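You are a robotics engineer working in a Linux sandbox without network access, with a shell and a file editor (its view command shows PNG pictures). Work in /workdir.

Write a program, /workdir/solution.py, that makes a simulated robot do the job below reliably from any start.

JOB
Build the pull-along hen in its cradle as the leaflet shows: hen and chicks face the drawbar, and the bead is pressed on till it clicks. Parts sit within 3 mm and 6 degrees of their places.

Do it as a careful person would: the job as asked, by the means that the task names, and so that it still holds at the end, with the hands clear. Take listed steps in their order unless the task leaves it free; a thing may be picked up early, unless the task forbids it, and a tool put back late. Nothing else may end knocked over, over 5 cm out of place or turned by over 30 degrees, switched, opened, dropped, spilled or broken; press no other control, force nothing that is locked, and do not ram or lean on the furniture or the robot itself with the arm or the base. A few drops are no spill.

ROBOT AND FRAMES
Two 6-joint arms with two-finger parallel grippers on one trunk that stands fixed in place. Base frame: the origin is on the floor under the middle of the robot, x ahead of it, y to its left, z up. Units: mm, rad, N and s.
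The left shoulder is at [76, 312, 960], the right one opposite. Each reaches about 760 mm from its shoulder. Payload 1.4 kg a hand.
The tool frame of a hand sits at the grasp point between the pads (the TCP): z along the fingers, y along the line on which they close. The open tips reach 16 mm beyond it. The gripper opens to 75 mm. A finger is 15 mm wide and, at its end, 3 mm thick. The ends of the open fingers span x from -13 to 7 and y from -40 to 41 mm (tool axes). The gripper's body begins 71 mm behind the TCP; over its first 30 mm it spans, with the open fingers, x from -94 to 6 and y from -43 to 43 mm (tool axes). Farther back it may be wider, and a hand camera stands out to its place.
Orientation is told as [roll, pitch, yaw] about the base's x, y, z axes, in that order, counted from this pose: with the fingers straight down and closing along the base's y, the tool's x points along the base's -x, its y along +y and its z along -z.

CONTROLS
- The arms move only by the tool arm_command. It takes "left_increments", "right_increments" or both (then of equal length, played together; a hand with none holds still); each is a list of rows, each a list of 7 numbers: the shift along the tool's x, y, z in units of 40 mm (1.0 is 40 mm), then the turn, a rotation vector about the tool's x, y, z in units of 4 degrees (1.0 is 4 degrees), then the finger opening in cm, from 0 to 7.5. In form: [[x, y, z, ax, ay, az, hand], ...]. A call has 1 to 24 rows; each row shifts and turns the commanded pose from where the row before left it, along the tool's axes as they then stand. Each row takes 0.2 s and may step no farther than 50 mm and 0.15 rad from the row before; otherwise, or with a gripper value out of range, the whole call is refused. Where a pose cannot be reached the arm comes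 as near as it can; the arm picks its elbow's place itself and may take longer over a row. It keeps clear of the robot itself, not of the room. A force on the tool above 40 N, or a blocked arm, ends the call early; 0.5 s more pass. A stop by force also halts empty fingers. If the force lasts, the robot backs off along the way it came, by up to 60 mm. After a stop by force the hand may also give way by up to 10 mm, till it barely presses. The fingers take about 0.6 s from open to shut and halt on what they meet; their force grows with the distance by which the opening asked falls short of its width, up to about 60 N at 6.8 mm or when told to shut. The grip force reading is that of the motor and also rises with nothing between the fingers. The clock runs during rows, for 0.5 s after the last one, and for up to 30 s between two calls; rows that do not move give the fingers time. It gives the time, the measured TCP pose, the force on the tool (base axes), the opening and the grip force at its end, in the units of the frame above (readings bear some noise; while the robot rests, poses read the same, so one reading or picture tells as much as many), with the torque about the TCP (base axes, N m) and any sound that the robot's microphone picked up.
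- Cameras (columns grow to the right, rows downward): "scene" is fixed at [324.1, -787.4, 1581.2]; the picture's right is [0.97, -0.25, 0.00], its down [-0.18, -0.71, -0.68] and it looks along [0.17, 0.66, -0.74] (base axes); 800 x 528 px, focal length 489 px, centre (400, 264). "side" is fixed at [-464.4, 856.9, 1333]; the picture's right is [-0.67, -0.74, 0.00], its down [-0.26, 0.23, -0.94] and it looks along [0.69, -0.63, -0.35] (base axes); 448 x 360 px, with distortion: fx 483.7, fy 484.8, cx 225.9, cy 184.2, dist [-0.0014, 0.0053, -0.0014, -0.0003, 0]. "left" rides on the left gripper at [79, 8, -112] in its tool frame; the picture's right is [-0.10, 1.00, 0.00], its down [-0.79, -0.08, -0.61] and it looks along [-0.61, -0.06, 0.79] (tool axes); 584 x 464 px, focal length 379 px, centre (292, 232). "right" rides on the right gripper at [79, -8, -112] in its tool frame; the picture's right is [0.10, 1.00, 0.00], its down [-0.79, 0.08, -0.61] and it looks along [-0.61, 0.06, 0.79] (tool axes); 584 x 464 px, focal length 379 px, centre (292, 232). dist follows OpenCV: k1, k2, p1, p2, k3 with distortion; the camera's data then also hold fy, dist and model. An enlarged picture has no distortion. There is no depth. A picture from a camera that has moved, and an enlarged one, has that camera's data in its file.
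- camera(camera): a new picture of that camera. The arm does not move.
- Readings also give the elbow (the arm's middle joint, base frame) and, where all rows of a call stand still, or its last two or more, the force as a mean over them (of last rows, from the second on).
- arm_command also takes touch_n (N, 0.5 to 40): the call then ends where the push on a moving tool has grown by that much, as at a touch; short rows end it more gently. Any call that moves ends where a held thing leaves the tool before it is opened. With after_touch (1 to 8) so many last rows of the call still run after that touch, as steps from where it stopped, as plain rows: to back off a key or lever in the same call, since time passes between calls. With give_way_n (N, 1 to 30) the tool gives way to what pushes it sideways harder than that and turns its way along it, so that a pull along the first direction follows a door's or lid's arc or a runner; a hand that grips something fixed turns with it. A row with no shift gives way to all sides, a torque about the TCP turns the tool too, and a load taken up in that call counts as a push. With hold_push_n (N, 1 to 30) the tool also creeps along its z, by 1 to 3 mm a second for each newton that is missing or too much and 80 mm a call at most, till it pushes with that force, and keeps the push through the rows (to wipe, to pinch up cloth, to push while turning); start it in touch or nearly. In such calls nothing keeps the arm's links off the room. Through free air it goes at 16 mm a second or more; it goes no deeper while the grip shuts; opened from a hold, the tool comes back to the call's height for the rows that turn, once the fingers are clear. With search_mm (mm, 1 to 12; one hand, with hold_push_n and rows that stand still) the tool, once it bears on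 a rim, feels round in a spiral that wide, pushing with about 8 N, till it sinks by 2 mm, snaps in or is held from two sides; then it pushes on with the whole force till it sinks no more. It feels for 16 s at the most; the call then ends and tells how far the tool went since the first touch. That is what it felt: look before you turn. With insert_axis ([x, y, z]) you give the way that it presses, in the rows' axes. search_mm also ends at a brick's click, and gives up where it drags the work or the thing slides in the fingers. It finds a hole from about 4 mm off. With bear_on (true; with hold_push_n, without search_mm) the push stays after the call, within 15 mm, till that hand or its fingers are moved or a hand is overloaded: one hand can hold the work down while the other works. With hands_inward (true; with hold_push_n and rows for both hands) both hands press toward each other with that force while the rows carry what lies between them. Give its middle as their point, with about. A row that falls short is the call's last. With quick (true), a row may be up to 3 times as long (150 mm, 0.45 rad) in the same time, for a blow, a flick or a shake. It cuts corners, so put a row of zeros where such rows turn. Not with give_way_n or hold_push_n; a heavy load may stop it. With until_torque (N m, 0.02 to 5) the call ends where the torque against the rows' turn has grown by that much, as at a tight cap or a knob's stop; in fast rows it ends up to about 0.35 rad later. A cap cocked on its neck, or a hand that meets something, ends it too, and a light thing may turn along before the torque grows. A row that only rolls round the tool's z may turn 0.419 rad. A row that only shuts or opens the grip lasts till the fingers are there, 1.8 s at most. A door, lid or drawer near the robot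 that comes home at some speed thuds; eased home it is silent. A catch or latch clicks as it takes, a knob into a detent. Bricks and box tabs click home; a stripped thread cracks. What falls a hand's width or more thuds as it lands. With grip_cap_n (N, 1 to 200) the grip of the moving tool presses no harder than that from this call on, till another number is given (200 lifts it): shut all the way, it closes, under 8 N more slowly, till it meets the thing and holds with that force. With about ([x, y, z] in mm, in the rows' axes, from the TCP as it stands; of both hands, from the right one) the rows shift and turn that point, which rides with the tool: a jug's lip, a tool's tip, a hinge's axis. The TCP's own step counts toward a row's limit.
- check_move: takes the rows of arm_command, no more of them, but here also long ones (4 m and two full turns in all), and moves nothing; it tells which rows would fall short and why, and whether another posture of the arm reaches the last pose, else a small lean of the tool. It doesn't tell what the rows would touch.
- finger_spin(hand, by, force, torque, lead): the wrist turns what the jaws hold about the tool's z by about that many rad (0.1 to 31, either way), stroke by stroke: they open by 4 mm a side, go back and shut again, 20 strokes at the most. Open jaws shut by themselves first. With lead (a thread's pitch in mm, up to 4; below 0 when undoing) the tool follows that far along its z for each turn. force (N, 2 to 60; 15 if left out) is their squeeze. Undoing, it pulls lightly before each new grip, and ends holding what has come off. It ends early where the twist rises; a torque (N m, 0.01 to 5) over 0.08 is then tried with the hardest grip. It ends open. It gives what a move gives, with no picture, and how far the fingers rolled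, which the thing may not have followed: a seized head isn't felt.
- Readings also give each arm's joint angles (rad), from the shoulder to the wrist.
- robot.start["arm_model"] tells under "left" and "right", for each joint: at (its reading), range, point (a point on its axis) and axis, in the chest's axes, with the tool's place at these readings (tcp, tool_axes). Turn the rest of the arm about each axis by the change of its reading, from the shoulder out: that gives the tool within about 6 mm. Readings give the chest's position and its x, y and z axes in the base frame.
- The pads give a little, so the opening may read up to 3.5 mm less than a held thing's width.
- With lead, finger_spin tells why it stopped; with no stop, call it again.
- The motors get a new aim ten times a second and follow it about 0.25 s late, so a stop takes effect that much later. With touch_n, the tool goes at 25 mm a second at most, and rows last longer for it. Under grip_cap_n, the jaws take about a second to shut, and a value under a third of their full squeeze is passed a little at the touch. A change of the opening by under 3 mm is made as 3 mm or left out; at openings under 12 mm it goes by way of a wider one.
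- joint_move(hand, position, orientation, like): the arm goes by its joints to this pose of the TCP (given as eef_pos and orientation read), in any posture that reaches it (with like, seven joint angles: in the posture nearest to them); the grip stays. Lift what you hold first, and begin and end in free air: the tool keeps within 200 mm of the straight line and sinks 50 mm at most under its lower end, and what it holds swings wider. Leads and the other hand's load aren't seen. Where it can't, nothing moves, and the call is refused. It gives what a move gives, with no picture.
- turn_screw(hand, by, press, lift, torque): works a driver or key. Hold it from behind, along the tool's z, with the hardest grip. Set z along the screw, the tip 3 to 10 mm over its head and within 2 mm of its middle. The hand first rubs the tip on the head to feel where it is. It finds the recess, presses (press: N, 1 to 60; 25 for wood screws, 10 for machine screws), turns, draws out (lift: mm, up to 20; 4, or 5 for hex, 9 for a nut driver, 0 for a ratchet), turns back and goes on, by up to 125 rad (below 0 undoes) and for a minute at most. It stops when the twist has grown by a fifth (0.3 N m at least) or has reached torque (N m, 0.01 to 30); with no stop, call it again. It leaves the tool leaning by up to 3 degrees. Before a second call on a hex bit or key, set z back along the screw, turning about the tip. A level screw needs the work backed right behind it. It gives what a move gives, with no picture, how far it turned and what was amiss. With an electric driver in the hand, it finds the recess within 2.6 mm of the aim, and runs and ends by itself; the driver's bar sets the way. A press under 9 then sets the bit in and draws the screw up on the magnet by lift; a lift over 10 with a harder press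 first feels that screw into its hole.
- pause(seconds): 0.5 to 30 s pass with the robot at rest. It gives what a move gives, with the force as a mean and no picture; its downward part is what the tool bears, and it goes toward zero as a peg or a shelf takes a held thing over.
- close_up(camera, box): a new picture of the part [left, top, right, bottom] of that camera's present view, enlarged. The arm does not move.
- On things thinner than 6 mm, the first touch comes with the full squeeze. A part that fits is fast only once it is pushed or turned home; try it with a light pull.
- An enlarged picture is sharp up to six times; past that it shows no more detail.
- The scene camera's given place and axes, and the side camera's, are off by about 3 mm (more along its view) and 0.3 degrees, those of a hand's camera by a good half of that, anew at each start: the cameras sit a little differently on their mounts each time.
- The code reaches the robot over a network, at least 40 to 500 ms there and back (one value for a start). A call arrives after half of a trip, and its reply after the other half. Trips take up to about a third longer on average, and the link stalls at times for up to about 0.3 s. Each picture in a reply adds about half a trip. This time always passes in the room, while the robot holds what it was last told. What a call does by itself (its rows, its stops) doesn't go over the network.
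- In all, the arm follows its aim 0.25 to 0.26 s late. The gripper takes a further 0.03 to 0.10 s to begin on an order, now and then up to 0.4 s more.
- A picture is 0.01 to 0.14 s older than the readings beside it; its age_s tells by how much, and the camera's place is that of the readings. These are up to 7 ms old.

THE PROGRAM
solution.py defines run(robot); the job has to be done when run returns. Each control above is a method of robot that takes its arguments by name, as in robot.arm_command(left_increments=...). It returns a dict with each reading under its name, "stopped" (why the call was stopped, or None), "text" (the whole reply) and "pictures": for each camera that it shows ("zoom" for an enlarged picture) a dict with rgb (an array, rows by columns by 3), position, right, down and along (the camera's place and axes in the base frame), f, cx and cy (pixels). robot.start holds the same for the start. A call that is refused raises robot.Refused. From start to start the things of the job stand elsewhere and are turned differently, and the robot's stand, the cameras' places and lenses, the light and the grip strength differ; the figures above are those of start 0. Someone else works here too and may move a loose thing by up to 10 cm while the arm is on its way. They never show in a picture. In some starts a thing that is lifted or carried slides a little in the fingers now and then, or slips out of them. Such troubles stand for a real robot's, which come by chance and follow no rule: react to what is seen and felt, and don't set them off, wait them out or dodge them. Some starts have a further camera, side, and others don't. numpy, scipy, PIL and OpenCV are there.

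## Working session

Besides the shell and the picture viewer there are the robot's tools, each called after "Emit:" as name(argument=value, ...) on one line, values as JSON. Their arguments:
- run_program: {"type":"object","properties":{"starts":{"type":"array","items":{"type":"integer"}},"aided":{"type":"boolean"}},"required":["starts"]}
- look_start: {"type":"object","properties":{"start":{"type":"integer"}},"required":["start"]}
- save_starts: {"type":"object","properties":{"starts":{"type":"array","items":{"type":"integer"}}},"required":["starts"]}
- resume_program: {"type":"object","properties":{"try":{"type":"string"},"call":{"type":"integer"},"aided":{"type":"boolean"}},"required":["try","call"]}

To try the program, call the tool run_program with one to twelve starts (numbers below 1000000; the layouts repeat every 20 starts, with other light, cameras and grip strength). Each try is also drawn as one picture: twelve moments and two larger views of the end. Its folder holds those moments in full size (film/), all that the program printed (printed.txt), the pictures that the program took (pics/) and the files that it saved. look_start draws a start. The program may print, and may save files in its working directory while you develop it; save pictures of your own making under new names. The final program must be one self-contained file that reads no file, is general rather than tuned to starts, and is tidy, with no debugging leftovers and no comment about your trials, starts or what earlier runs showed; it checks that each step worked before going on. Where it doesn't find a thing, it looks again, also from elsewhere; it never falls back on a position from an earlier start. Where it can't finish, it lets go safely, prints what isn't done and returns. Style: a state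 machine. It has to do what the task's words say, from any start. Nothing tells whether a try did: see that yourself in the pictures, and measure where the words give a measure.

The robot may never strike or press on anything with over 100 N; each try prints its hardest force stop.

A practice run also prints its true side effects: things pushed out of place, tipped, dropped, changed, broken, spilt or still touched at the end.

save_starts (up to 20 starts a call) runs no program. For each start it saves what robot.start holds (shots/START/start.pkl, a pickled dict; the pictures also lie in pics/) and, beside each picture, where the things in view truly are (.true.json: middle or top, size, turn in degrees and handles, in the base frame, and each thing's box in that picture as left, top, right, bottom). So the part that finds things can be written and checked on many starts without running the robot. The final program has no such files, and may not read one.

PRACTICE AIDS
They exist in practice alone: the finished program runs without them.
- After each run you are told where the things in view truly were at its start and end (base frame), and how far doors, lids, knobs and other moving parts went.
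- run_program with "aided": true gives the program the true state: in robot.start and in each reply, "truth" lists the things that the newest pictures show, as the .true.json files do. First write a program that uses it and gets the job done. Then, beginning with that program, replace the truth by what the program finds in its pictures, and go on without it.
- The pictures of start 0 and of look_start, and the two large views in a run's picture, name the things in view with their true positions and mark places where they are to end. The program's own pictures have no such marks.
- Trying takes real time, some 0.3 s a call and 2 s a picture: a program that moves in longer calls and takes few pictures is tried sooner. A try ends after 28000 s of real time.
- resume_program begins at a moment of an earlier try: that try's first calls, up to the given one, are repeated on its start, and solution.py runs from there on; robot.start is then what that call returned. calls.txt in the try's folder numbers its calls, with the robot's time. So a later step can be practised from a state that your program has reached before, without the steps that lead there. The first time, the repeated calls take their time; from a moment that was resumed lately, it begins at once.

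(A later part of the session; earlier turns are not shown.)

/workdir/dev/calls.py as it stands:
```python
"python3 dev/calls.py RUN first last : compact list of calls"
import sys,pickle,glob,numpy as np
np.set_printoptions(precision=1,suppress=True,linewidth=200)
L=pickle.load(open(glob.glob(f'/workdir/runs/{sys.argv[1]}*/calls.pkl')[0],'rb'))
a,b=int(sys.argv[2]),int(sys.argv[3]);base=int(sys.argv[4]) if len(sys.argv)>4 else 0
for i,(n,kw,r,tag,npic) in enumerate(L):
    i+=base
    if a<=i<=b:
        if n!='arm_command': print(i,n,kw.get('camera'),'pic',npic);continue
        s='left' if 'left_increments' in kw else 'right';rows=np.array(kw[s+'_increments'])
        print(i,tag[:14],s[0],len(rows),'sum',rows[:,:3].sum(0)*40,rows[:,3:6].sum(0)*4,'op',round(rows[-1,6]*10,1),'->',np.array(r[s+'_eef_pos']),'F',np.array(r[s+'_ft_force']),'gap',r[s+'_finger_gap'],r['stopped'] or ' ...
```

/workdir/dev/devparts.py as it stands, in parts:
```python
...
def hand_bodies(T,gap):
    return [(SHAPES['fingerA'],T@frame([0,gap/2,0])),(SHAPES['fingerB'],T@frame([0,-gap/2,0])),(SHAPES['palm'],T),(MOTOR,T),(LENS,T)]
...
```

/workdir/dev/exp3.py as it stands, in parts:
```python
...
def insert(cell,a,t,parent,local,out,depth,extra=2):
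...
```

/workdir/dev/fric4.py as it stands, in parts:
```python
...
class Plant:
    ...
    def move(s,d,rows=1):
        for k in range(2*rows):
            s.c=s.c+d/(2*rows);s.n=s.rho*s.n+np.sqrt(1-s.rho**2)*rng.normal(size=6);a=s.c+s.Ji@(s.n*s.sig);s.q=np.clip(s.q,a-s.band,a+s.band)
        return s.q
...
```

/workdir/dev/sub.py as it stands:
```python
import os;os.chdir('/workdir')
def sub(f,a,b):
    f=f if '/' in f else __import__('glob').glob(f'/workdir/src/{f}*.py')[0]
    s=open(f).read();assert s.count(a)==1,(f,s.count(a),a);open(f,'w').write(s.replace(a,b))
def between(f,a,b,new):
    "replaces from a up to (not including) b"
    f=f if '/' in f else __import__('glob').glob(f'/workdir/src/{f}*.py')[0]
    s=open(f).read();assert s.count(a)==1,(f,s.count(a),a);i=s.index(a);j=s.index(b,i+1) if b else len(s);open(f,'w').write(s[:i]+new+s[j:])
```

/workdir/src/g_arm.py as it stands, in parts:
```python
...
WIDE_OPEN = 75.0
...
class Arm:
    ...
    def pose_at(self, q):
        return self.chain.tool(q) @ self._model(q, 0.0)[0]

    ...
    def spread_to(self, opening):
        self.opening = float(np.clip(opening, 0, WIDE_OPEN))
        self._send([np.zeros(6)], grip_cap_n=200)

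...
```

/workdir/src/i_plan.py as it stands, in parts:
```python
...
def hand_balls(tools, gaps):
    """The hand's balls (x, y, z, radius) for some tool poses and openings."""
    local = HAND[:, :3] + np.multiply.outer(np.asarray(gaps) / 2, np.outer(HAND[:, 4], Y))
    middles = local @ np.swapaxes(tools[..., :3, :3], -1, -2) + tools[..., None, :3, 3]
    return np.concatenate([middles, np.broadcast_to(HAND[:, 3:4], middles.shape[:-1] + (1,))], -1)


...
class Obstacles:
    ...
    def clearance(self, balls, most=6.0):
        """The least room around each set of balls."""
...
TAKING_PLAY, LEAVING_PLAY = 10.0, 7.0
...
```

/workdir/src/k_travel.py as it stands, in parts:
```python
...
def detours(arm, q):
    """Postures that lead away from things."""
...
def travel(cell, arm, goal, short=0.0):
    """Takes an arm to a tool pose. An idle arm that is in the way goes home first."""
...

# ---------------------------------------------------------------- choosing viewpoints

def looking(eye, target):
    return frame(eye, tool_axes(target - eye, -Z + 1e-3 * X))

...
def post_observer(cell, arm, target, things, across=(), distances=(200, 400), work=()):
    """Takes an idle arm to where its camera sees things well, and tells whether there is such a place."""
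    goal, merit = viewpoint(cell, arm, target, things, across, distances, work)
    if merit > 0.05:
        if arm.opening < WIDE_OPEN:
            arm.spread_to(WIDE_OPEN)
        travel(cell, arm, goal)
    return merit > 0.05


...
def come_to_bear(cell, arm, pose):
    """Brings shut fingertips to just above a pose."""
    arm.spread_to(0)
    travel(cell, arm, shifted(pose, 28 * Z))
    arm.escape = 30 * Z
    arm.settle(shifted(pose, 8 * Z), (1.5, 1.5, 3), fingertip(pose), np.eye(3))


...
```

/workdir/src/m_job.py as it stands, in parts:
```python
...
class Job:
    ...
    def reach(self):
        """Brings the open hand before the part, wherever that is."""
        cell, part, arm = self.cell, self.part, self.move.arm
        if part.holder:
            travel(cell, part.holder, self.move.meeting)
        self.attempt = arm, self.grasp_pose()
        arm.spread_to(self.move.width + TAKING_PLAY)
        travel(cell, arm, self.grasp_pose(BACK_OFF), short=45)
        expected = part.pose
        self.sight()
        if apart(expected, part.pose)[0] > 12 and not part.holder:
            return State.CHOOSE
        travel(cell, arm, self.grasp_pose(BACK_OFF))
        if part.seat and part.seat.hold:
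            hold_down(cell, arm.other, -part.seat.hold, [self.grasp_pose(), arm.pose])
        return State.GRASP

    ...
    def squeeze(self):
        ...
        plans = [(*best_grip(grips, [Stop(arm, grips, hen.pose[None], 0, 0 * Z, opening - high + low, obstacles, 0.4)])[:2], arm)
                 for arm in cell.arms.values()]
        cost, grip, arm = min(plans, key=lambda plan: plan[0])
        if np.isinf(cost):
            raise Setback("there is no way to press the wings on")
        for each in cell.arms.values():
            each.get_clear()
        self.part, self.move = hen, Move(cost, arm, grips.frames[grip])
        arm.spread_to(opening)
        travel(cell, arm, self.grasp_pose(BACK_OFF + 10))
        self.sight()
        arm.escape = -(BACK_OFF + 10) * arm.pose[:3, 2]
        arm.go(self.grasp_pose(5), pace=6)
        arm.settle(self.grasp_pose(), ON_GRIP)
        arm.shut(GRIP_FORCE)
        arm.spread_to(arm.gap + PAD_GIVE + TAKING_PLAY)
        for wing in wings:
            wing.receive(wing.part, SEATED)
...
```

```bash
cd /workdir && grep -E "^==" runs/028_start3/log.txt | tail -8; python3 dev/calls.py 028 634 653 570 | cut -c1-220; cat src/g_arm.py
```

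```text
== push [right wing] call 632 pic 18 cpu 27
== release [right wing] call 633 pic 19 cpu 27
== check [right wing] call 636 pic 19 cpu 27
== squeeze [right wing] call 637 pic 20 cpu 27
== check [right wing] call 649 pic 21 cpu 29
== choose [right wing] call 651 pic 23 cpu 30
== reach [left wing] call 651 pic 23 cpu 32
== recover [left wing] call 652 pic 23 cpu 32
634 release right  l 2 sum [-1.2  4.1  0.3] [-0.5 -0.3 -0.7] op 0.0 -> [573.8 -15.6 846.2] F [-5.   1.6  2.3] gap 37.1 
635 release right  l 1 sum [0. 0. 0.] [0. 0. 0.] op 45.8 -> [574.2 -15.2 846.4] F [-1.6  0.3 -0.4] gap 46.1 
636 release right  l 7 sum [  0.5  -2.3 -33. ] [ 0.1 -0.   0.1] op 45.8 -> [574.1  14.  853.9] F [-1.3 -1.6 -1.5] gap 46.1 
637 close_up left pic 20
638 squeeze right  r 3 sum [ 12.1 -23.2 -32.4] [ 5.8  5.  -1.1] op 0.0 -> [ 568.2 -264.3  812.4] F [-4.8 -0.3 -0.8] gap 0.0 
639 squeeze right  r 7 sum [ -1.2  -4.6 -32. ] [ 0.2 -0.  -0.1] op 0.0 -> [ 566.9 -263.3  842.7] F [ 0.4 -0.5 -1.7] gap 0.0 
640 squeeze right  r 1 sum [0. 0. 0.] [0. 0. 0.] op 48.1 -> [ 566.2 -263.   843.8] F [ 6.1 -0.2  0.7] gap 47.8 
641 squeeze right  r 12 sum [-167.5    7.7   36.5] [ -7.6 -53.7   3.7] op 48.1 -> [558.1 -71.5 881.4] F [-7.5 -2.  -0.6] gap 47.8 
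642 camera right pic 21
643 squeeze right  r 8 sum [ 1.7 -0.7 38. ] [-0.2  0.3  0.2] op 48.1 -> [556.6 -41.3 859.2] F [ 0.7 -0.7  1.1] gap 47.8 
644 squeeze right  r 2 sum [-1.6 -1.1  3.7] [0.  0.1 0. ] op 48.1 -> [556.7 -37.6 857.5] F [-6.9 -1.5  0.8] gap 47.8 
645 squeeze right  r 2 sum [ 0.1 -0.4  0.1] [ 0.   0.1 -0.1] op 48.1 -> [558.6 -36.3 857.3] F [-7.  -0.8 -0.4] gap 47.8 
646 squeeze right  r 1 sum [0. 0. 0.] [0. 0. 0.] op 0.0 -> [558.2 -36.1 857.2] F [6.8 0.8 3.2] gap 30.2 
647 squeeze right  r 2 sum [0. 0. 0.] [0. 0. 0.] op 0.0 -> [558.2 -36.  857.2] F [6.8 0.4 3.2] gap 30.2 
648 squeeze right  r 1 sum [0. 0. 0.] [0. 0. 0.] op 41.9 -> [558.6 -36.4 857.6] F [ 0.7 -0.1  0.2] gap 42.2 
649 squeeze right  r 9 sum [ -5.4   0.7 -44.2] [ 0.2 -0.8 -0. ] op 41.9 -> [560.1 -68.6 882.1] F [ 1.2  0.2 -2.5] gap 42.2 
650 close_up left pic 22
651 close_up right pic 23
652 reach left win r 1 sum [0. 0. 0.] [0. 0. 0.] op 19.9 -> [556.5 -68.5 883.2] F [ 0.8  0.6 -1.8] gap 19.9 stopped in row 1 (right hand): the held thing left the tool; the commanded pose is now the measured one


# ---------------------------------------------------------------- moving

ARM_FOOT = np.array([60.0, 300.0, 0.0])
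MID_POSTURE = np.array([0.3, 0.7, 1.2, 0.9, 1.57, 0.0])
JOINT_ZERO_SIGMA = np.array([1.0, 1.0, 1.0, 2.5, 2.5, 3.0]) * DEGREE
JOINT_WANDER = np.array([0.04, 0.03, 0.03, 0.05, 0.07, 0.06]) * DEGREE
JOINT_SAG = np.array([0.0, 1.05, 0.5, -0.5, 0.0, 0.0]) * DEGREE
JOINT_PLAY = 0.125 * DEGREE
JOINT_FRICTION = np.array([0.05, 0.27, 0.18, 0.34, 0.27, 0.25]) * DEGREE
JOINT_STIFFNESS = np.array([420e3, 420e3, 420e3, 14e3, 11.5e3, 10e3])
FLEX, FLEX_DOUBT = 0.17, spread(0.1, 0.07)
FOOT_TILT, WRIST_SAG = -1.75 * DEGREE, 0.85 * DEGREE
ROW_UNITS = np.array([40, 40, 40, 4 * DEGREE, 4 * DEGREE, 4 * DEGREE])
WIDE_OPEN = 75.0


class Setback(Exception):
    """A step did not go as planned."""


class Overload(Setback):
    """An arm was stopped by force."""


class Arm:
    """One arm. Its poses are where the tool truly is: the readings, less the errors learnt so far."""

    def __init__(self, robot, belief, side):
        self.robot, self.belief, self.side = robot, belief, side
        foot = robot.start["chest position"] + ARM_FOOT * [1, 1 if side == "left" else -1, 1]
        self.chain = Chain(side, np.round(foot))
        self.index = belief.add(np.r_[JOINT_WANDER, JOINT_ZERO_SIGMA, np.full(12, 0.35 * DEGREE),
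                                      spread(4, 0.3), spread(1.5, 0.25), spread(1.5, 0.25)])
        self.flex = belief.add(np.zeros(6))
        self.q, self.play, self.other = None, 0.0, None
        self.pressing, self.escape, self.mishaps = False, None, []
        self.heard = ""
        self.note(robot.start)
        self.opening, self.home, self.aim = self.gap, self.q, self.read

    def note(self, reply):
        axes = Rotation.from_euler("xyz", reply[self.side + "_orientation"]).as_matrix() @ HAND_DOWN
        self.read = frame(reply[self.side + "_eef_pos"], axes)
        self.gap = reply[self.side + "_finger_gap"]
        q = self.chain.solve(self.read)[0]
        if self.q is not None:
            self.play = np.clip(self.play + q[0] - self.q[0], -JOINT_PLAY, JOINT_PLAY)
            keep = np.exp(-np.abs(q - self.q).max() / 0.15)
            self.belief.fade(self.index[:6], keep, JOINT_WANDER * np.sqrt(1 - keep ** 2))
        self.q = q

    def _model(self, q, play):
        """The true tool frame as seen from the read one, and its twist for each error."""
        x = self.belief.x[self.index]
        _, axes, read = self.chain.joints(q)
        waves = np.array([np.ones(6), np.ones(6), np.sin(q) - np.sin(MID_POSTURE),
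                          np.cos(q) - np.cos(MID_POSTURE)])
        bent = q + JOINT_SAG + (x[:24].reshape(4, 6) * waves).sum(0)
        bent[0] -= play
        bent[4] += WRIST_SAG * (read[1, 2] * -axes[4, 0] + read[0, 2] * axes[4, 1])
        points, axes, T = self.chain.joints(bent)
        screws = np.c_[np.cross(points, axes), axes].T
        mounts = [frame(points[0])] + [frame(points[k], tool_axes(points[k] - points[k - 1], axes[1]))
                                       for k in (2, 4)]
        columns = np.hstack([screws * wave for wave in waves] + [twists(M) for M in mounts])
        twist = columns[:, 24:] @ x[24:] + columns[:, 28] * FOOT_TILT
        true = frame(T[:3, 3] + twist[:3] + np.cross(twist[3:], T[:3, 3]), rot(twist[3:]) @ T[:3, :3])
        return inv(read) @ true, columns

    @property
    def pose(self):
        return nudged(self.read @ self._model(self.q, self.play)[0], self.belief.x[self.flex])

    def rows(self):
        rows = np.zeros((6, len(self.belief.x)))
        rows[:, self.index], rows[:, self.flex] = self._model(self.q, self.play)[1], twists(self.pose)
        return rows

    def pose_at(self, q):
        return self.chain.tool(q) @ self._model(q, 0.0)[0]

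    def reading_for(self, T, play=0.0, rounds=3):
        read = T
        for _ in range(rounds):
            read = T @ inv(self._model(self.chain.solve(read)[0], play)[0])
        return read

    def solve(self, T):
        """Joint readings for a true pose, and the room left to the arm's limits."""
        return self.chain.solve(self.reading_for(T, rounds=2))

    def reach(self, tools):
        """The same, more roughly, for many poses at once."""
        x = self.belief.x[self.index]
        foot = frame(self.chain.foot)
        lean = nudged(foot, x[24:30] + [0, 0, 0, 0, FOOT_TILT, 0]) @ inv(foot)
        return self.chain.solve(inv(lean) @ tools, x[6:12] + JOINT_SAG)

    def _send(self, steps, **options):
        rows = [[*(step / ROW_UNITS), self.opening / 10] for step in steps]
        reply = self.robot.arm_command(**{self.side + "_increments": rows}, **options)
        self.note(reply)
        self.other.note(reply)
        self.heard += reply["text"]
        if reply["stopped"] or "would meet" in reply["text"]:
            self.aim, self.pressing = self.read, False
            self._bend(np.zeros(3), 2.0)
            trouble = Overload if "force" in (reply["stopped"] or "") else Setback
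            raise trouble(f"the {self.side} arm was stopped: {reply['stopped'] or 'too near the robot'}")

    def _bend(self, force, doubt):
        """The links bend under a force, which the readings do not show."""
        self.belief.fade(self.flex, 0, FLEX_DOUBT * doubt)
        self.belief.x[self.flex[:3]] = -FLEX * force @ self.read[:3, :3]

    def drive(self, readings, pace=30.0, pressing=False):
        """Moves through poses given as readings, by at most pace mm a row, and comes to rest.

        Each joint is led by its friction. The next move makes up for a share of what this one
        misses, unless the tool is pressing.
        """
        postures = self.chain.solve(np.array(readings))[0]
        leads = np.diff(postures, axis=0, prepend=[self.q]).clip(-JOINT_FRICTION, JOINT_FRICTION)
        here, steps = self.aim, []
        for goal in map(self.chain.tool, postures + leads):
            distance, angle = apart(here, goal)
            count = int(max(1, np.ceil(max(distance / pace, angle / min(8.0, pace / 4 + 0.5)))))
            way = [between(here, goal, k / count) for k in range(count + 1)]
            steps += [offset(a, b) for a, b in zip(way, way[1:])]
            here = goal
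        share = 0.0 if pressing else np.interp(apart(self.aim, here)[0], (10, 100), (0.35, 0.7))
        steps += [np.zeros(6)]
        for first in range(0, len(steps), 24):
            self._send(steps[first:first + 24])
        self.aim = nudged(here, share * offset(self.chain.tool(postures[-1]), self.read))
        self.pressing = pressing
        self._bend(np.zeros(3), 3.0 * pressing)

    def go(self, *poses, **how):
        """Moves in straight lines, taking up the play of the first joint."""
        headings = np.diff([self.q[0] - self.play] + [self.solve(T)[0][0] for T in poses])
        plays = np.clip(2 * headings, -JOINT_PLAY, JOINT_PLAY)
        self.drive([self.reading_for(T, play) for T, play in zip(poses, plays)], **how)

    def miss(self, T, point=(0, 0, 0)):
        """How far a point on the tool is from where it would be at T."""
        return place(self.pose, point) - place(T, point)

    def settle(self, T, within, point=(0, 0, 0), axes=None):
        """Goes to a pose until it lands near enough along some axes, asking less each time."""
        axes = T[:3, :3] if axes is None else axes
        for slack in np.linspace(1, 3.5, 10):
            if np.linalg.norm(self.miss(T, point) @ axes / within) < slack and apart(self.pose, T)[1] < 1.2 * slack:
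                return
            self.go(T, pace=5)
        raise Setback(f"the {self.side} hand does not get to its place")

    def press(self, T, force, point=(0, 0, 0), pace=6.0):
        """Aims beyond a pose by as much as the joints give when a point on the tool exerts a force."""
        read = self.reading_for(shifted(T, FLEX * force), self.play)
        q = self.chain.solve(read)[0]
        points, axes, _ = self.chain.joints(q)
        torque = np.cross(axes, place(read, point) - points) @ force
        self.drive([self.chain.tool(q + torque / JOINT_STIFFNESS)], pace=pace, pressing=True)
        self._bend(force, 3.0 + np.linalg.norm(force))

    def relax(self):
        """Stops pressing."""
        if self.pressing:
            self.drive([self.reading_for(self.pose, self.play)])

    def get_clear(self):
        """Stops pressing and leaves close quarters by the way noted on entering them."""
        self.relax()
        escape, self.escape = self.escape, None
        if escape is not None:
            self.go(shifted(self.pose, escape), pace=6)

    def spread_to(self, opening):
        self.opening = float(np.clip(opening, 0, WIDE_OPEN))
        self._send([np.zeros(6)], grip_cap_n=200)

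    def shut(self, force):
        self.opening = 0.0
        self._send([np.zeros(6)], grip_cap_n=force)
        self._send([np.zeros(6)] * 2)
```

```bash
cd /workdir && cat src/i_plan.py
```

```text
# ---------------------------------------------------------------- keeping clear

TIP, LEAFLET_FRONT, BULK_ROOM = 16.0, 672.0, 36.0
TRUNK_FRONT, TRUNK_TOP = 160.0, 960.0
CAMERA_AT = np.array([79.0, 0.0, -112.0])


def finger_at(z):
    """The finger's span along the tool's x, and its inner and outer face, at some z."""
    return [np.interp(-z, -FINGER[:, 0], column) for column in FINGER[:, 1:].T]


def fill_hand():
    """Balls that fill a shut hand: middle, radius, and the way each goes as the hand opens."""
    balls, z = [], TIP - 1.3
    while z > -62:
        back, front, inner, outer = finger_at(z)
        r = (outer - inner) / 2
        for x in np.linspace(back + r, front - 0.8 * r, int((front - back) / (1.3 * r)) + 1):
            balls += [(x, side * (inner + r), z, 1.05 * r, side) for side in (1, -1)]
        z -= 1.2 * r
    balls += [(x, y, -80, 11, 0) for x in np.linspace(-85, -4, 6) for y in np.linspace(-34, 34, 5)]
    balls += [(x, y, -90, 16, 0) for x in (-80, -44, -9) for y in (-29, 0, 29)]
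    balls += [(-44, 0, z, 42, 0) for z in (-125, -160, -195)]
    balls += [(80, y, -112, 17, 0) for y in (-8, 8)] + [(x, 0, -112, 12, 0) for x in (15, 35, 55)]
    return np.array(balls)


HAND = fill_hand()


def hand_balls(tools, gaps):
    """The hand's balls (x, y, z, radius) for some tool poses and openings."""
    local = HAND[:, :3] + np.multiply.outer(np.asarray(gaps) / 2, np.outer(HAND[:, 4], Y))
    middles = local @ np.swapaxes(tools[..., :3, :3], -1, -2) + tools[..., None, :3, 3]
    return np.concatenate([middles, np.broadcast_to(HAND[:, 3:4], middles.shape[:-1] + (1,))], -1)


def limb_balls(arm, q):
    joints = arm.chain.joints(q)[0]
    return np.vstack([np.c_[np.linspace(joints[k], joints[k + 1], count), np.full(count, radius)]
                      for k, count, radius in ((1, 7, 48), (2, 8, 40), (3, 3, 44))])


def arm_balls(arm, tool, gap):
    return np.vstack([hand_balls(tool, gap), limb_balls(arm, arm.chain.solve(tool)[0])])


def bulk_balls(arm, tool):
    """An arm without its fingers."""
    return np.vstack([hand_balls(tool, 0.0)[HAND[:, 4] == 0], limb_balls(arm, arm.chain.solve(tool)[0])])


def between_balls(these, those):
    """The least distance between two sets of balls; the first may be a stack of sets."""
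    far = np.linalg.norm(these[..., None, :3] - those[:, :3], axis=-1)
    return (far - these[..., None, 3] - those[:, 3]).min((-1, -2))


def room_in_cell(balls):
    """The room above the table and before the strip at its back, where the leaflet leans."""
    x, y, z, radius = np.moveaxis(balls, -1, 0)
    leaflet = np.maximum(LEAFLET_FRONT + 0.3 * (z - TABLE) - x, np.maximum(y - 110, -320 - y))
    return np.minimum(z - TABLE, leaflet) - radius


def room_at_trunk(balls):
    return (np.maximum(balls[..., 0] - TRUNK_FRONT, balls[..., 2] - TRUNK_TOP) - balls[..., 3]).min(-1)


class Obstacles:
    """Some bodies, each a (shape, pose) pair, in the cell or by themselves."""

    def __init__(self, bodies, in_cell=True):
        self.in_cell = in_cell
        self.fine, self.coarse = (
            cKDTree(np.concatenate([place(pose, getattr(shape, grain)) for shape, pose in bodies] + [[0 * Z]]),
                    balanced_tree=False, compact_nodes=False) for grain in ("cloud", "sparse"))

    def clearance(self, balls, most=6.0):
        """The least room around each set of balls."""
        room = np.minimum(room_in_cell(balls), most) if self.in_cell else np.full(balls.shape[:-1], float(most))
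        radii = balls.reshape(-1, *balls.shape[-2:])[0, :, 3]
        for tree, low, high in ((self.fine, 0, 4), (self.fine, 4, 8), (self.coarse, 8, 20),
                                (self.coarse, 20, 99)):
            chosen = (radii > low) & (radii <= high)
            if chosen.any():
                far = tree.query(balls[..., chosen, :3], eps=0.05,
                                 distance_upper_bound=radii[chosen].max() + most)[0]
                room[..., chosen] = np.minimum(room[..., chosen], far - radii[chosen])
        return room.min(-1)


# ---------------------------------------------------------------- choosing grips

def slanted(degrees):
    """A direction in the plane of an upright part, from its front round to its top."""
    return turn(X, degrees) @ Y


# For each kind: a point between the pads, the line on which they close, and a cost.
PINCHES = {
    "wheel": [((0, 0, 0), Y, 0), ((3, 0, 2), Y, 0.5), ((3, 0, 6), Y, 1.2), ((0, 0, 21), X, 1.5)],
    "pin": [((0, 0, 27), Y, 0), ((0, 0, 30), Y, 0.5)],
    "bar": [((0, y, z), X, 0.02 * abs(y - 19) + 0.4 * (z - 6)) for y in (6, 19, 32) for z in (6, 7.5, 9)],
    "bead": [((0, 0, 10.5), Y, 0)],
    "hen": [((0, y, z), X, 0) for y, z in ((40, 106), (-20, 66), (18, 72), (44, 60), (-46, 62))]
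           + [((x, 5, 46.5), Y, 2) for x in (-19, 19)] + [((0, 45, 105.3), Y, 5)],
    "wing": [((0, y, z), X, 0) for y, z in ((4, 10), (17, 9), (-18, 7), (2, -11), (20, -5), (-14, -5))]
            + [((x, y, z), slanted(a), cost + 0.2 * abs(x)) for x in (-2.5, 0, 2.5) for y, z, a, cost in (
                (-0.6, 8, -9, 1.5), (7.5, -1, 79.5, 1), (6, 1, 105, 1))],
    "teal": [((0, -2, 44), X, 0), ((0, -1, 26), X, 0.3), ((0, -1, 10), X, 0.5), ((0, -2, 39.4), Y, 1)],
    "orange": [((0, -12, 44), X, 0), ((0, -4, 26), X, 0.3), ((0, -1, 10), X, 0.5),
               ((0, -9.5, 37.4), slanted(21), 1)],
    "blue": [((0, -19, 32), X, 0), ((0, -7, 19), X, 0.3), ((0, -2, 6), X, 0.5),
             ((0, -12, 26), slanted(50), 1), ((0, -8, 20), slanted(33), 1.5)],
    "comb": [((0, 0.4, 13), X, 0), ((0, 0.4, 9.5), Y, 1.5)],
    "chick": [((0, 7.5, 36), X, 0), ((0, 0, 15), X, 0), ((0, 0, 15.5), Y, 2), ((0, 1, 30), slanted(10), 3)],
}
ROUND = ("wheel", "pin", "bead")
GRIP_DEPTHS = ((5.0, 0.6), (10.0, 0.0))


class Grips:
    """Some ways to hold a part: tool frames in its own frame, their widths and their costs."""

    def __init__(self, frames, widths, costs, origins=None):
        self.frames, self.widths, self.costs = np.array(frames), np.array(widths), np.array(costs)
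        self.origins = origins


def pad_contacts(points):
    """Where closing fingers meet points given in the tool's axes, and how far from opposite.

    None where a finger would only catch them with its edge or its root.
    """
    x, y, z = points[points[:, 2] < TIP + 0.7].T
    back, front, inner, _ = finger_at(z)
    within = np.minimum(TIP - z, np.minimum(x - back, front - x))
    faces, patches = [], []
    for side in (1, -1):
        height = np.where(within > -0.7, side * y - inner, -np.inf)
        faces.append(side * height.max())
        patches.append(np.c_[x, z][(height > height.max() - 0.6) & (within > 1.5) & (z > TIP - 32)])
    if len(patches[0]) and len(patches[1]):
        return faces, np.arctan2(cKDTree(patches[0]).query(patches[1])[0].min(), faces[0] - faces[1]) / DEGREE
    return None


@lru_cache(None)
def grips_for(kind):
    """Every approach to every pinch with which the pads get a fair hold."""
    shape, found = SHAPES[kind], []
    for point, closing, cost in PINCHES[kind]:
        start = unit(np.cross(closing, Y if abs(closing[0]) > 0.5 else X))
        for angle, side, (depth, extra) in itertools.product(range(0, 360, 3), (1, -1), GRIP_DEPTHS):
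            axes = tool_axes(turn(closing, angle) @ start, side * closing)
            tool = frame(point, axes) @ frame([-0.7 * np.mean(finger_at(TIP - depth)[:2]), 0, depth - TIP])
            x, _, z = place(inv(tool), shape.sparse).T
            if np.any((z < -60) & (x > -100) & ((x < 12) | (z < -90))):
                continue
            contacts = pad_contacts(place(inv(tool), shape.cloud))
            if contacts and contacts[1] < 27:
                (high, low), skew = contacts
                found.append((tool @ frame([0, (high + low) / 2, 0]), high - low,
                              cost + extra + max(skew - 5, 0) / 7))
    return Grips(*zip(*found))


@lru_cache(None)
def likenesses(kind):
    """The turns that leave a part looking the same."""
    if kind == "wheel":
        return np.array([frame(R=turn(X, a) @ turn(Z, b)) for a in range(0, 360, 12) for b in (0, 180)])
    if kind in ROUND:
        return np.array([frame(R=turn(Z, a)) for a in range(0, 360, 12)])
    if kind == "bar":
        return np.array([frame(), frame([0, 0, 8.9], turn(Y, 180))])
    return np.eye(4)[None]


def nearest_likeness(kind, pose):
    turns = likenesses(kind)
    return turns[(turns[:, :3, :3] * pose[:3, :3]).sum((1, 2)).argmax()]


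BACK_OFF, HOVER = 30.0, 5.0
TAKING_PLAY, LEAVING_PLAY = 10.0, 7.0
LEAST_ROOM = 4.0


def strain(arm, tools, ways=(0, 0, 0)):
    """What it costs an arm to work at some tool poses: more near its mishaps, endless where it cannot."""
    q, room = arm.reach(tools)
    for other in (tools @ frame(-BACK_OFF * Z), shifted(tools, ways)):
        room = np.minimum(room, arm.reach(other)[1] + 5)
    cost = 0.35 * (q[:, 4] - np.pi / 2) ** 2 + 0.1 * q[:, 5] ** 2 + 0.8 * (1 + tools[:, 2, 2])
    cost += sum(2.5 * np.exp(-(strides(tools, mishap) / 40) ** 2) for mishap in arm.mishaps)
    return np.where(room > LEAST_ROOM, cost + 4 * np.exp((LEAST_ROOM - np.maximum(room, 0)) / 8), np.inf)


def least_room(checks, least):
    """The least clearance over some checks, each (obstacles, tool poses, openings)."""
    room = np.full(len(checks[0][1]), 6.0)
    for obstacles, tools, gaps in checks:
        left = room > least
        if left.any():
            room[left] = np.minimum(room[left], obstacles.clearance(hand_balls(tools[left], gaps[left])))
    return room


class Stop:
    """What it costs one arm to take or leave a part somewhere, by grip and by the part's pose.

    ways are the shifts that free the part from those poses.
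    Clearance is only worked out when asked for.
    """

    def __init__(self, arm, grips, poses, costs, ways, play, obstacles, least):
        self.grips, self.poses, self.play = grips, poses, play
        self.ways = np.broadcast_to(ways, (len(poses), 3))
        self.obstacles, self.least = obstacles, least
        self.cost = np.full((len(grips.frames), len(poses)), np.inf)
        self.checked = np.zeros(self.cost.shape, bool)
        for k, pose in enumerate(poses):
            tools = pose @ grips.frames
            sane = (tools[:, 2, 2] < 0.25) & (tools[:, 2] @ [*CAMERA_AT, 1] > TABLE + 18)
            sane[sane] = arm.reach(tools[sane])[1] > LEAST_ROOM
            if sane.any():
                self.cost[sane, k] = strain(arm, tools[sane], self.ways[k])
        self.cost += costs

    def check(self, grips, poses):
        fresh = ~self.checked[grips, poses] & np.isfinite(self.cost[grips, poses])
        grips, poses = grips[fresh], poses[fresh]
        self.checked[grips, poses] = True
        tools, shut = self.poses[poses] @ self.grips.frames[grips], self.grips.widths[grips] - 1.5
        wide = shut + 1.5 + self.play
        room = least_room([(self.obstacles, at, gaps) for at, gaps in (
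            (tools, wide), (tools, shut), (tools @ frame(-0.4 * BACK_OFF * Z), wide),
            (tools @ frame(-BACK_OFF * Z), wide), (shifted(tools, self.ways[poses] / 2), shut),
            (shifted(tools, self.ways[poses]), shut))], self.least)
        self.cost[grips, poses] += np.where(room > self.least, 6 * np.exp(-room / 1.6), np.inf)

    def workable(self, rounds=10):
        """The grips that work here, with their costs."""
        every = np.arange(len(self.cost))
        for _ in range(rounds):
            self.check(every, (self.cost + ~self.checked * 0.5).argmin(1))
        cost = np.where(self.checked, self.cost, np.inf)
        good = np.isfinite(cost.min(1))
        return Grips(self.grips.frames[good], self.grips.widths[good], (self.grips.costs + cost.min(1))[good],
                     cost.argmin(1)[good])


def best_grip(grips, stops, limit=np.inf):
    """The cheapest grip for some stops: its cost, its number, and the pose chosen at each stop."""
    for effort in itertools.count():
        hoped = [stop.cost + ~stop.checked * 0.02 * effort for stop in stops]
        total = grips.costs + sum(cost.min(1) for cost in hoped)
        order = np.argsort(total)[:60]
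        order = order[total[order] < limit]
        if not len(order):
            return np.inf, None, None
        chosen = np.array([cost[order].argmin(1) for cost in hoped])
        if all(stop.checked[order[0], pose] for stop, pose in zip(stops, chosen[:, 0])):
            return total[order[0]], order[0], chosen[:, 0]
        left = np.ones(len(order), bool)
        for stop, poses in zip(stops[::-1], chosen[::-1]):
            stop.check(order[left], poses[left])
            left &= np.isfinite(stop.cost[order, poses])
```

```bash
cd /workdir && python3 - <<'E'
import sys;sys.path.insert(0,'dev')
from sub import *
sub('k_','''

# ---------------------------------------------------------------- choosing viewpoints
''','''

def set_opening(cell, arm, opening):
    """Opens or shuts an empty hand, after drawing it back from whatever the fingers would meet."""
    if abs(arm.opening - opening) < 1:
        return
    other = arm.other
    obstacles, gaps = cell.obstacles(extra=hand_bodies(other.pose, other.gap)), np.linspace(arm.gap, opening, 12)
    for q in (arm.q, *detours(arm, arm.q)):
        if obstacles.clearance(hand_balls(np.array([arm.pose_at(q)] * len(gaps)), gaps)).min() > 4:
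            if q is not arm.q:
                travel(cell, arm, arm.pose_at(q))
            break
    arm.spread_to(opening)


# ---------------------------------------------------------------- choosing viewpoints
''')
sub('k_','''        if arm.opening < WIDE_OPEN:
            arm.spread_to(WIDE_OPEN)
''','''        set_opening(cell, arm, WIDE_OPEN)
''')
sub('k_','''    arm.spread_to(0)
''','''    set_opening(cell, arm, 0)
''')
sub('m_','''        arm.spread_to(self.move.width + TAKING_PLAY)
        travel''','''        set_opening(cell, arm, self.move.width + TAKING_PLAY)
        travel''')
sub('m_','''        arm.spread_to(opening)
''','''        set_opening(cell, arm, opening)
''')
E
dev/res 028_start3 651
```

```text
(no output)
```

Emit:
resume_program(try="028_start3", call=651, aided=true)

```text
start 3: the program ran to its end; ended at 1611 s after 454 calls; force stops 0; side effects: none; picture: runs/029_start3/film.png
truly, at the start (base frame, mm): red wheel middle [578.0, 312.0, 773.0], turned -109.0 degrees; walnut linchpin middle [515.0, 360.0, 763.0], turned -109.0 degrees; red wheel middle [547.0, 224.0, 773.0], turned -109.0 degrees; walnut linchpin middle [499.0, 315.0, 763.0], turned -109.0 degrees; red wheel middle [644.0, 290.0, 773.0], turned -109.0 degrees; walnut linchpin middle [484.0, 270.0, 763.0], turned -109.0 degrees; red wheel middle [613.0, 201.0, 773.0], turned -109.0 degrees; walnut linchpin middle [468.0, 224.0, 763.0], turned -109.0 degrees; walnut drawbar middle [371.0, 292.0, 745.0], turned -59.0 degrees; wooden hen middle [683.0, -490.0, 816.0], turned -105.0 degrees; walnut wing middle [539.0, -449.0, 764.0], turned -105.0 degrees; walnut wing middle [520.0, -523.0, 764.0], turned -105.0 degrees; red comb middle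 [555.0, -385.0, 768.0], turned -105.0 degrees; teal tail feather middle [629.0, -399.0, 786.0], turned -105.0 degrees; orange tail feather middle [611.0, -469.0, 784.0], turned -105.0 degrees; blue tail feather middle [592.0, -541.0, 776.0], turned -105.0 degrees
truly, at the end (base frame, mm): red wheel middle [510.0, -208.0, 785.0], turned -89.0 degrees; walnut linchpin middle [489.0, -208.0, 790.0], turned -125.0 degrees; red wheel middle [590.0, 9.0, 785.0], turned -89.0 degrees; walnut linchpin middle [487.0, 7.0, 792.0], turned -112.0 degrees; red wheel middle [508.0, 8.0, 785.0], turned -89.0 degrees; walnut linchpin middle [610.0, 9.0, 796.0], turned -100.0 degrees; red wheel middle [592.0, -207.0, 785.0], turned -89.0 degrees; walnut linchpin middle [613.0, -207.0, 790.0], turned -160.0 degrees; walnut drawbar middle [548.0, 74.0, 802.0], turned -89.0 degrees; wooden hen middle [549.0, -27.0, 850.0], turned -89.0 degrees; walnut wing middle [565.0, -31.0, 843.0], turned -89.0 degrees; walnut wing middle [533.0, -31.0, 843.0], turned -89.0 degrees; red comb middle [549.0, 6.0, 924.0], turned -89.0 degrees; teal tail feather middle [550.0, -45.0, 898.0], turned -84.0 degrees; orange tail feather middle [550.0, -68.0, 896.0], turned -89.0 degrees; blue tail feather middle [550.0, -93.0, 888.0], turned -89.0 degrees
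```

```bash
cd /workdir && dev/l 029 200 | head -150
```

```text
CHECKPOINT 651 left wing
 -> left wing right cost 14.1 grip w 9.9 dir [-0.1 -0.5 -0.8]
 in hand [-0.8 0 0 -0.2 0.2 0.1] gap 9.6 width 9.9
 -> left wing left cost 12.0 grip w 38.1 dir [0.9 -0.2 0] MEET
 in hand [-0.6 0 0.2 0 0.1 -0.3] gap 37.1 width 38.1
 -> left wing left cost 3.1 put left wing [0 0 0 0 0 0]
 watch [-33.7 -6.3 18.9 0.1 0.2 -0.2] hold [0 -0.1 0 0.1 0 0] ch [0.3 0.7 0]
 watch [-18.9 0.5 1.0 -0.1 0.1 0.1] hold [0.3 -0.1 0 0.1 0 -0.1] ch [0.2 0.6 0]
 bear right 26.0 miss [-1.1 -1.8 0.1] z 796.8 dir [0.1 0 -0.9]
 watch [-19.3 0.8 1.2 -0.2 -0.1 0] hold [0.2 -0.1 0 0 -0.1 -0.3] ch [0.3 0.2 0]
 advance F 2.0 -> [-8.1 0.8 0.7 0.1 0 -0.3] read [-2.7 2.5 1.9]
 watch [-8.3 0.5 0.7 0.1 -0.2 0] hold [0.1 0 0 0 -0.2 -0.2] ch [0.2 0.2 0]
 advance F 1.5 -> [-3.0 0.4 -0.6 0 0 -0.4] read [-1.8 1. 0.2]
 advance F 1.5 -> [1.8 1.2 1.0 -0.2 0 -0.1] read [-4.2 2.3 2.3]
 watch [0.1 -0.1 0.4 0.4 -1.7 -0.4] hold [0 0 0 0.2 -0.2 -0.1] ch [0 0.5 0]
 judge left wing True [-1.1 0 -0.6 0.1 0 -0.3]
CHECKPOINT 716 blue feather
 -> blue feather right cost 3.5 grip w 20.8 dir [0.7 0.4 -0.5]
 in hand [-0.3 0 0 0.2 1.3 0.2] gap 19.7 width 20.8
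 -> blue feather right cost 0.7 put blue feather [0 0 0 0 0 0]
 watch [11.1 -12.0 24.1 -0.5 -0.3 -0.9] hold [-0.7 0 0.1 0.2 1.6 -0.1] ch [0.2 0.4 0]
 watch [1.1 -2.1 18.2 0 0 -0.2] hold [-0.6 0 0.2 0.4 1.6 -0.1] ch [0.2 0.6 0]
 advance F 0 -> [0.4 0.3 8.7 -0.1 0 -0.1] read [1. -0.4 1.4]
 watch [0.1 0.2 9.3 -0.1 -0.3 -0.4] hold [-0.6 0 0.1 0.4 1.5 0.1] ch [0.2 0.5 0]
 advance F 1.5 -> [-1.5 0.1 0.2 -0.4 0.7 0] read [-1.4 1. 1.7]
 watch [-0.2 0.2 0.6 -0.3 1.1 0] hold [-0.8 0 0.1 0.5 1.2 0.1] ch [0 0.3 0]
 judge blue feather True [-0.2 0.3 -0.2 3.1 0.1 0]
CHECKPOINT 752 orange feather
 -> orange feather right cost 18.3 grip w 21.0 dir [0.6 0.1 -0.7]
 in hand [0.6 0 0.2 -0.5 -0.4 0.1] gap 19.9 width 21.0
 -> orange feather left cost 16.6 grip w 10 dir [0 0.2 0.9] MEET
 in hand [-0.3 -0.2 0.1 0 0 0.2] gap 9.5 width 10.0
 -> orange feather right cost 8.2 grip w 9.9 dir [0.6 0.7 -0.2] MEET
 in hand [0 0 -0.1 0 0.1 0] gap 9.2 width 9.9
 -> orange feather right cost 1.4 put orange feather [0 0 0 0 0 0]
 watch [2.5 -1.2 40 0 -1.3 -0.2] hold [-0.5 -0.3 0.1 0 0.7 0.1] ch [0.2 0 0]
 watch [1.9 -0.2 20.4 -0.3 -0.8 0] hold [0.2 -0.4 0 -0.3 -0.2 0] ch [0.2 0.1 0]
 advance F 0 -> [0.4 0.4 10.7 0.1 -0.1 -0.1] read [6.1 -0.3 0.5]
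 watch [0.3 0.2 10.5 0.3 0 0] hold [0.2 -0.1 0.1 -0.1 -0.2 0] ch [0.2 0.2 0]
 advance F 1.5 -> [-0.3 -0.9 4.8 -0.3 0.4 0.2] read [0.1 0.1 2.5]
 advance F 1.5 -> [0.7 -1.0 1.3 -0.3 0 0] read [-0.9 0.1 -1.2]
 advance F 1.5 -> [0.8 -0.8 1.0 -0.3 0 0] read [-0.9 0.3 -0.4]
 advance F 3 -> [1. -0.6 -0.3 -0.4 0 -0.1] read [-0.7 -1.3 1.2]
 watch [0.3 -0.2 -0.2 -0.4 0 -0.1] hold [0.2 0 0.1 -0.2 -0.2 0] ch [0.2 0.1 0]
 judge orange feather True [0 0 -0.2 0.1 0.3 0]
CHECKPOINT 831 teal feather
 -> teal feather right cost 21.3 grip w 21.1 dir [0.5 -0.1 -0.8]
 in hand [-0.8 -0.1 -0.4 -1.1 -2.0 1.2] gap 19.8 width 21.1
 -> teal feather left cost 19.6 grip w 10 dir [-0.2 -0.9 -0.1] MEET
 in hand [-1.9 -0.1 0.1 -0.7 0 -0.2] gap 9.5 width 10.0
 -> teal feather right cost 12.2 grip w 9.9 dir [0.1 0.9 0.2] MEET
 in hand [0.1 0.2 0 -0.1 -0.2 -0.4] gap 9.2 width 9.9
 -> teal feather right cost 3.6 put teal feather [0 0 0 0 0 0]
 watch [13.0 7.3 21.2 -0.4 -4.4 0.1] hold [0.1 0.4 0 0.2 -0.1 0] ch [0.5 0.1 0]
 watch [-0.2 -0.2 19.4 -0.3 0.1 0.2] hold [0 0 0 -0.1 0 0.3] ch [0.5 0.1 0]
 advance F 0 -> [0.6 0.5 11.9 0 0 0] read [8.6 0.3 0.1]
 watch [0.2 0.2 11.3 0.2 0.1 -0.3] hold [0 0.3 0.1 0 0 0.2] ch [0.6 0.1 0]
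 advance F 1.5 -> [-0.1 -1.4 4.4 -0.3 0.2 -0.2] read [-1.9 -0.6 0]
 advance F 1.5 -> [0.9 -1.3 0.1 -0.3 0 -0.1] read [6.2 1.6 1.5]
 watch [0.4 -0.4 0 -0.2 0.1 -0.2] hold [0.1 0.9 0.2 0.2 -0.1 0] ch [0.5 0.2 0]
 judge teal feather True [0 -0.1 -0.2 0.1 -0.2 0]
CHECKPOINT 906 comb
 -> comb right cost 6.1 grip w 37.9 dir [0.7 -0.1 -0.6]
 in hand [0 0 0 0 0 0] gap 36.6 width 37.9
 -> comb right cost 0.6 put comb [0 0 0 0 0 0]
 watch [13.9 -7.4 19.2 3.0 -2.3 -2.1] hold [-0.8 0 -0.6 0.4 0 -0.2] ch [0.7 0 0]
 watch [0.1 -2.2 15.9 -0.1 0 -0.3] hold [-0.9 0.1 -0.6 0.5 0 -0.2] ch [0.6 0 0]
 advance F 0 -> [-0.2 -0.1 5.8 -0.1 0 0.1] read [-0.7 0.3 1.7]
 watch [0 -0.2 6.9 -0.2 -0.4 0] hold [-1.0 0.1 -0.5 0.3 -0.1 -0.2] ch [0.5 0 0]
 advance F 1.5 -> [-2.0 -0.1 -0.2 -0.3 0.6 0.1] read [-4.1 -2.9 -1.1]
 watch [0 -0.2 0 -0.4 1.4 0] hold [-1.3 0 -0.4 0.3 -0.1 -0.2] ch [0 -0.1 0]
 judge comb True [0 0 -0.3 0.1 -0.3 0]
CHECKPOINT 942 first chick
 -> first chick right cost 1.2 grip w 14.2 dir [0.1 0.3 -0.9]
 in hand [0.4 0 0.3 -0.3 -0.5 0] gap 13.3 width 14.2
 -> first chick right cost 0.7 put first chick [0 0 0 0 0 0]
 watch [2.2 -30.2 26.6 -0.2 -0.2 -1.3] hold [0 0.1 0.5 0 -0.1 0] ch [0.7 0 0]
 watch [1.6 -0.4 21.2 -0.1 -0.4 0.2] hold [0.1 0.1 0.4 0 -0.2 0] ch [0.7 0 0]
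 advance F 0 -> [-0.4 0.3 10.2 0.1 -0.1 0.2] read [0.2 0.3 1.4]
 watch [-0.3 -0.3 10.3 0.1 0 0.1] hold [0.1 0.1 0.5 0.1 -0.2 0] ch [0.4 0.1 0]
 advance F 1.5 -> [-0.1 -0.6 3.6 -0.2 0 -0.1] read [1.9 0.4 0.9]
 advance F 1.5 -> [-0.7 0.9 -0.8 0.2 -0.1 0] read [5.4 -0.6 4.2]
 watch [-0.3 -0.4 -0.6 0.1 -0.1 -0.1] hold [0.1 0 0.5 0 -0.3 0] ch [0.2 0.1 0]
 judge first chick True [-0.2 -0.1 -0.5 0.9 -0.2 -0.1]
CHECKPOINT 980 second chick
 -> second chick right cost 1.2 grip w 14.2 dir [0 0.3 -0.9]
 in hand [0.2 0 0.3 -0.6 -0.3 -0.4] gap 13.3 width 14.2
 -> second chick right cost 0.7 put second chick [0 0 0 0 0 0]
 watch [5.6 -0.7 42.3 0.1 -3.1 0.4] hold [0.6 0.2 0.5 0 -0.8 0.4] ch [0.2 0.2 0]
 watch [1.0 -1.1 20.6 -0.1 -0.1 0] hold [0.6 0.1 0.4 0 -0.7 0.5] ch [0.1 0.4 0]
 advance F 0 -> [0 0.4 9.5 0 -0.1 0] read [-2.1 -1.2 1.4]
 watch [0 0.3 9.7 -0.1 -0.2 0] hold [0.6 0.1 0.5 0 -0.8 0.5] ch [0 0.5 0]
 advance F 1.5 -> [-0.2 -0.5 3.1 -0.4 0 0] read [-3.4 0.1 0.3]
 advance F 1.5 -> [-0.5 2.2 -1.4 0.6 0.1 0] read [3.9 -0.9 6.2]
 watch [-0.1 -0.2 -0.7 0.4 0 -0.3] hold [0.7 0 0.5 0 -0.9 0.5] ch [-0.2 0.6 0]
 judge second chick True [-0.2 -0.6 -0.6 0.7 0 -0.4]
CHECKPOINT 1017 third chick
 -> third chick right cost 1.3 grip w 14.2 dir [0 0.2 -0.9]
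 in hand [1.0 0 0.4 -0.5 -0.4 0.5] gap 13.3 width 14.2
 -> third chick right cost 0.8 put third chick [0 0 0 0 0 0]
 watch [15.1 -24.4 28.7 -1.2 -3.4 -3.9] hold [0.2 0 0.4 -0.2 -0.3 -0.2] ch [-0.1 0.3 0]
 watch [0 -1.4 20.3 0 0 -0.2] hold [0.1 0 0.3 -0.1 -0.2 -0.3] ch [-0.3 0.4 0]
 advance F 0 -> [0.9 0.1 11.7 0 0 -0.1] read [-1.6 0.6 -0.8]
 watch [0.5 0 11.6 0 0.1 -0.1] hold [0.1 0 0.2 0 -0.3 -0.3] ch [-0.3 0.2 0]
 advance F 1.5 -> [1.2 -0.1 8.8 0 -0.1 0.1] read [-7.1 0.8 -0.7]
 advance F 1.5 -> [1.2 0 6.6 0 -0.1 0.2] read [-6.9 -0.1 -0.7]
 advance F 1.5 -> [1.0 0.1 1.8 0 -0.2 0] read [5.4 -0.7 0.5]
 advance F 1.5 -> [0.8 1.3 -1.0 0.2 -0.1 0] read [7.2 -1. 6.7]
 watch [0.3 -0.2 -0.6 0 -0.1 -0.5] hold [0.1 -0.1 0.1 -0.1 -0.3 -0.3] ch [-0.4 0.3 0]
 judge third chick True [0.2 -0.2 -0.6 0.7 0 -0.8]
CHECKPOINT 1052 end
 judge front right wheel True [0.1 -0.1 -0.6 -0.2 -0.2 0]
 judge front left wheel True [0 0 -0.6 -0.3 0 0]
 judge front right linchpin False [0.3 0.1 6.3 -0.3 0.5 0]
 judge front left linchpin True [-0.3 -0.1 1.0 0 -0.9 0]
 judge drawbar True [-0.4 -0.2 0 0.2 -0.2 0.1]
 judge bead True [-0.3 0 0 0 0.4 0.1]
 judge hen True [0 0.1 0.1 0 0 0.4]
 judge right wing None [-0.1 -0.1 -0.5 -1.0 0 -0.1]
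 judge left wing True [-0.9 0 -0.6 0 0 0]
 judge blue feather True [-0.2 0.2 -0.2 3.2 0 -0.3]
 judge orange feather True [0.2 0 -0.2 0 0.1 -0.2]
 judge teal feather True [0 0 -0.3 0.2 0.1 2.3]
 judge comb True [0 0 -0.3 0.2 0 0.1]
 judge rear right wheel True [-0.1 0.2 -0.5 0.3 -0.1 0.1]
 judge rear left wheel True [0.2 0.1 -0.4 0 0.1 0]
 judge rear right linchpin True [0.1 0 -0.4 2.6 0.1 0]
 judge rear left linchpin True [-0.6 0 -0.4 -0.3 0 0]
 judge first chick True [-0.2 -0.2 -0.6 0.6 -0.1 -0.3]
 judge second chick True [-0.2 -0.5 -0.6 0.6 0 -0.5]
 judge third chick True [0.1 -0.1 -0.6 0.8 0 -0.8]
CHECKPOINT 1078 front right linchpin
 bear right 26.0 miss [-4.1 -1.2 -1.7] z 794.8 dir [0.1 -0.1 -0.9]
 bear left 8.0 miss [2.6 0.3 0.4] z 812.2 dir [0.2 -0.7 -0.5]
 bear left 12.0 miss [3.7 1.0 -0.3] z 809.9 dir [0.2 -0.7 -0.5]
 bear left 17.0 miss [-16.1 29.1 -39.7] z 768.2 dir [0.2 -0.7 -0.5]
 bear left 22.0 miss [-5.9 25.6 -18.4] z 747.8 dir [0.2 -0.7 -0.5]
 judge front right linchpin None [0 0 0 0 0 0]
 judge front right linchpin False [-0.1 0 4.8 -0.1 -1.2 0]
CHECK: the front right linchpin does not sit well
Not done: front right linchpin
```

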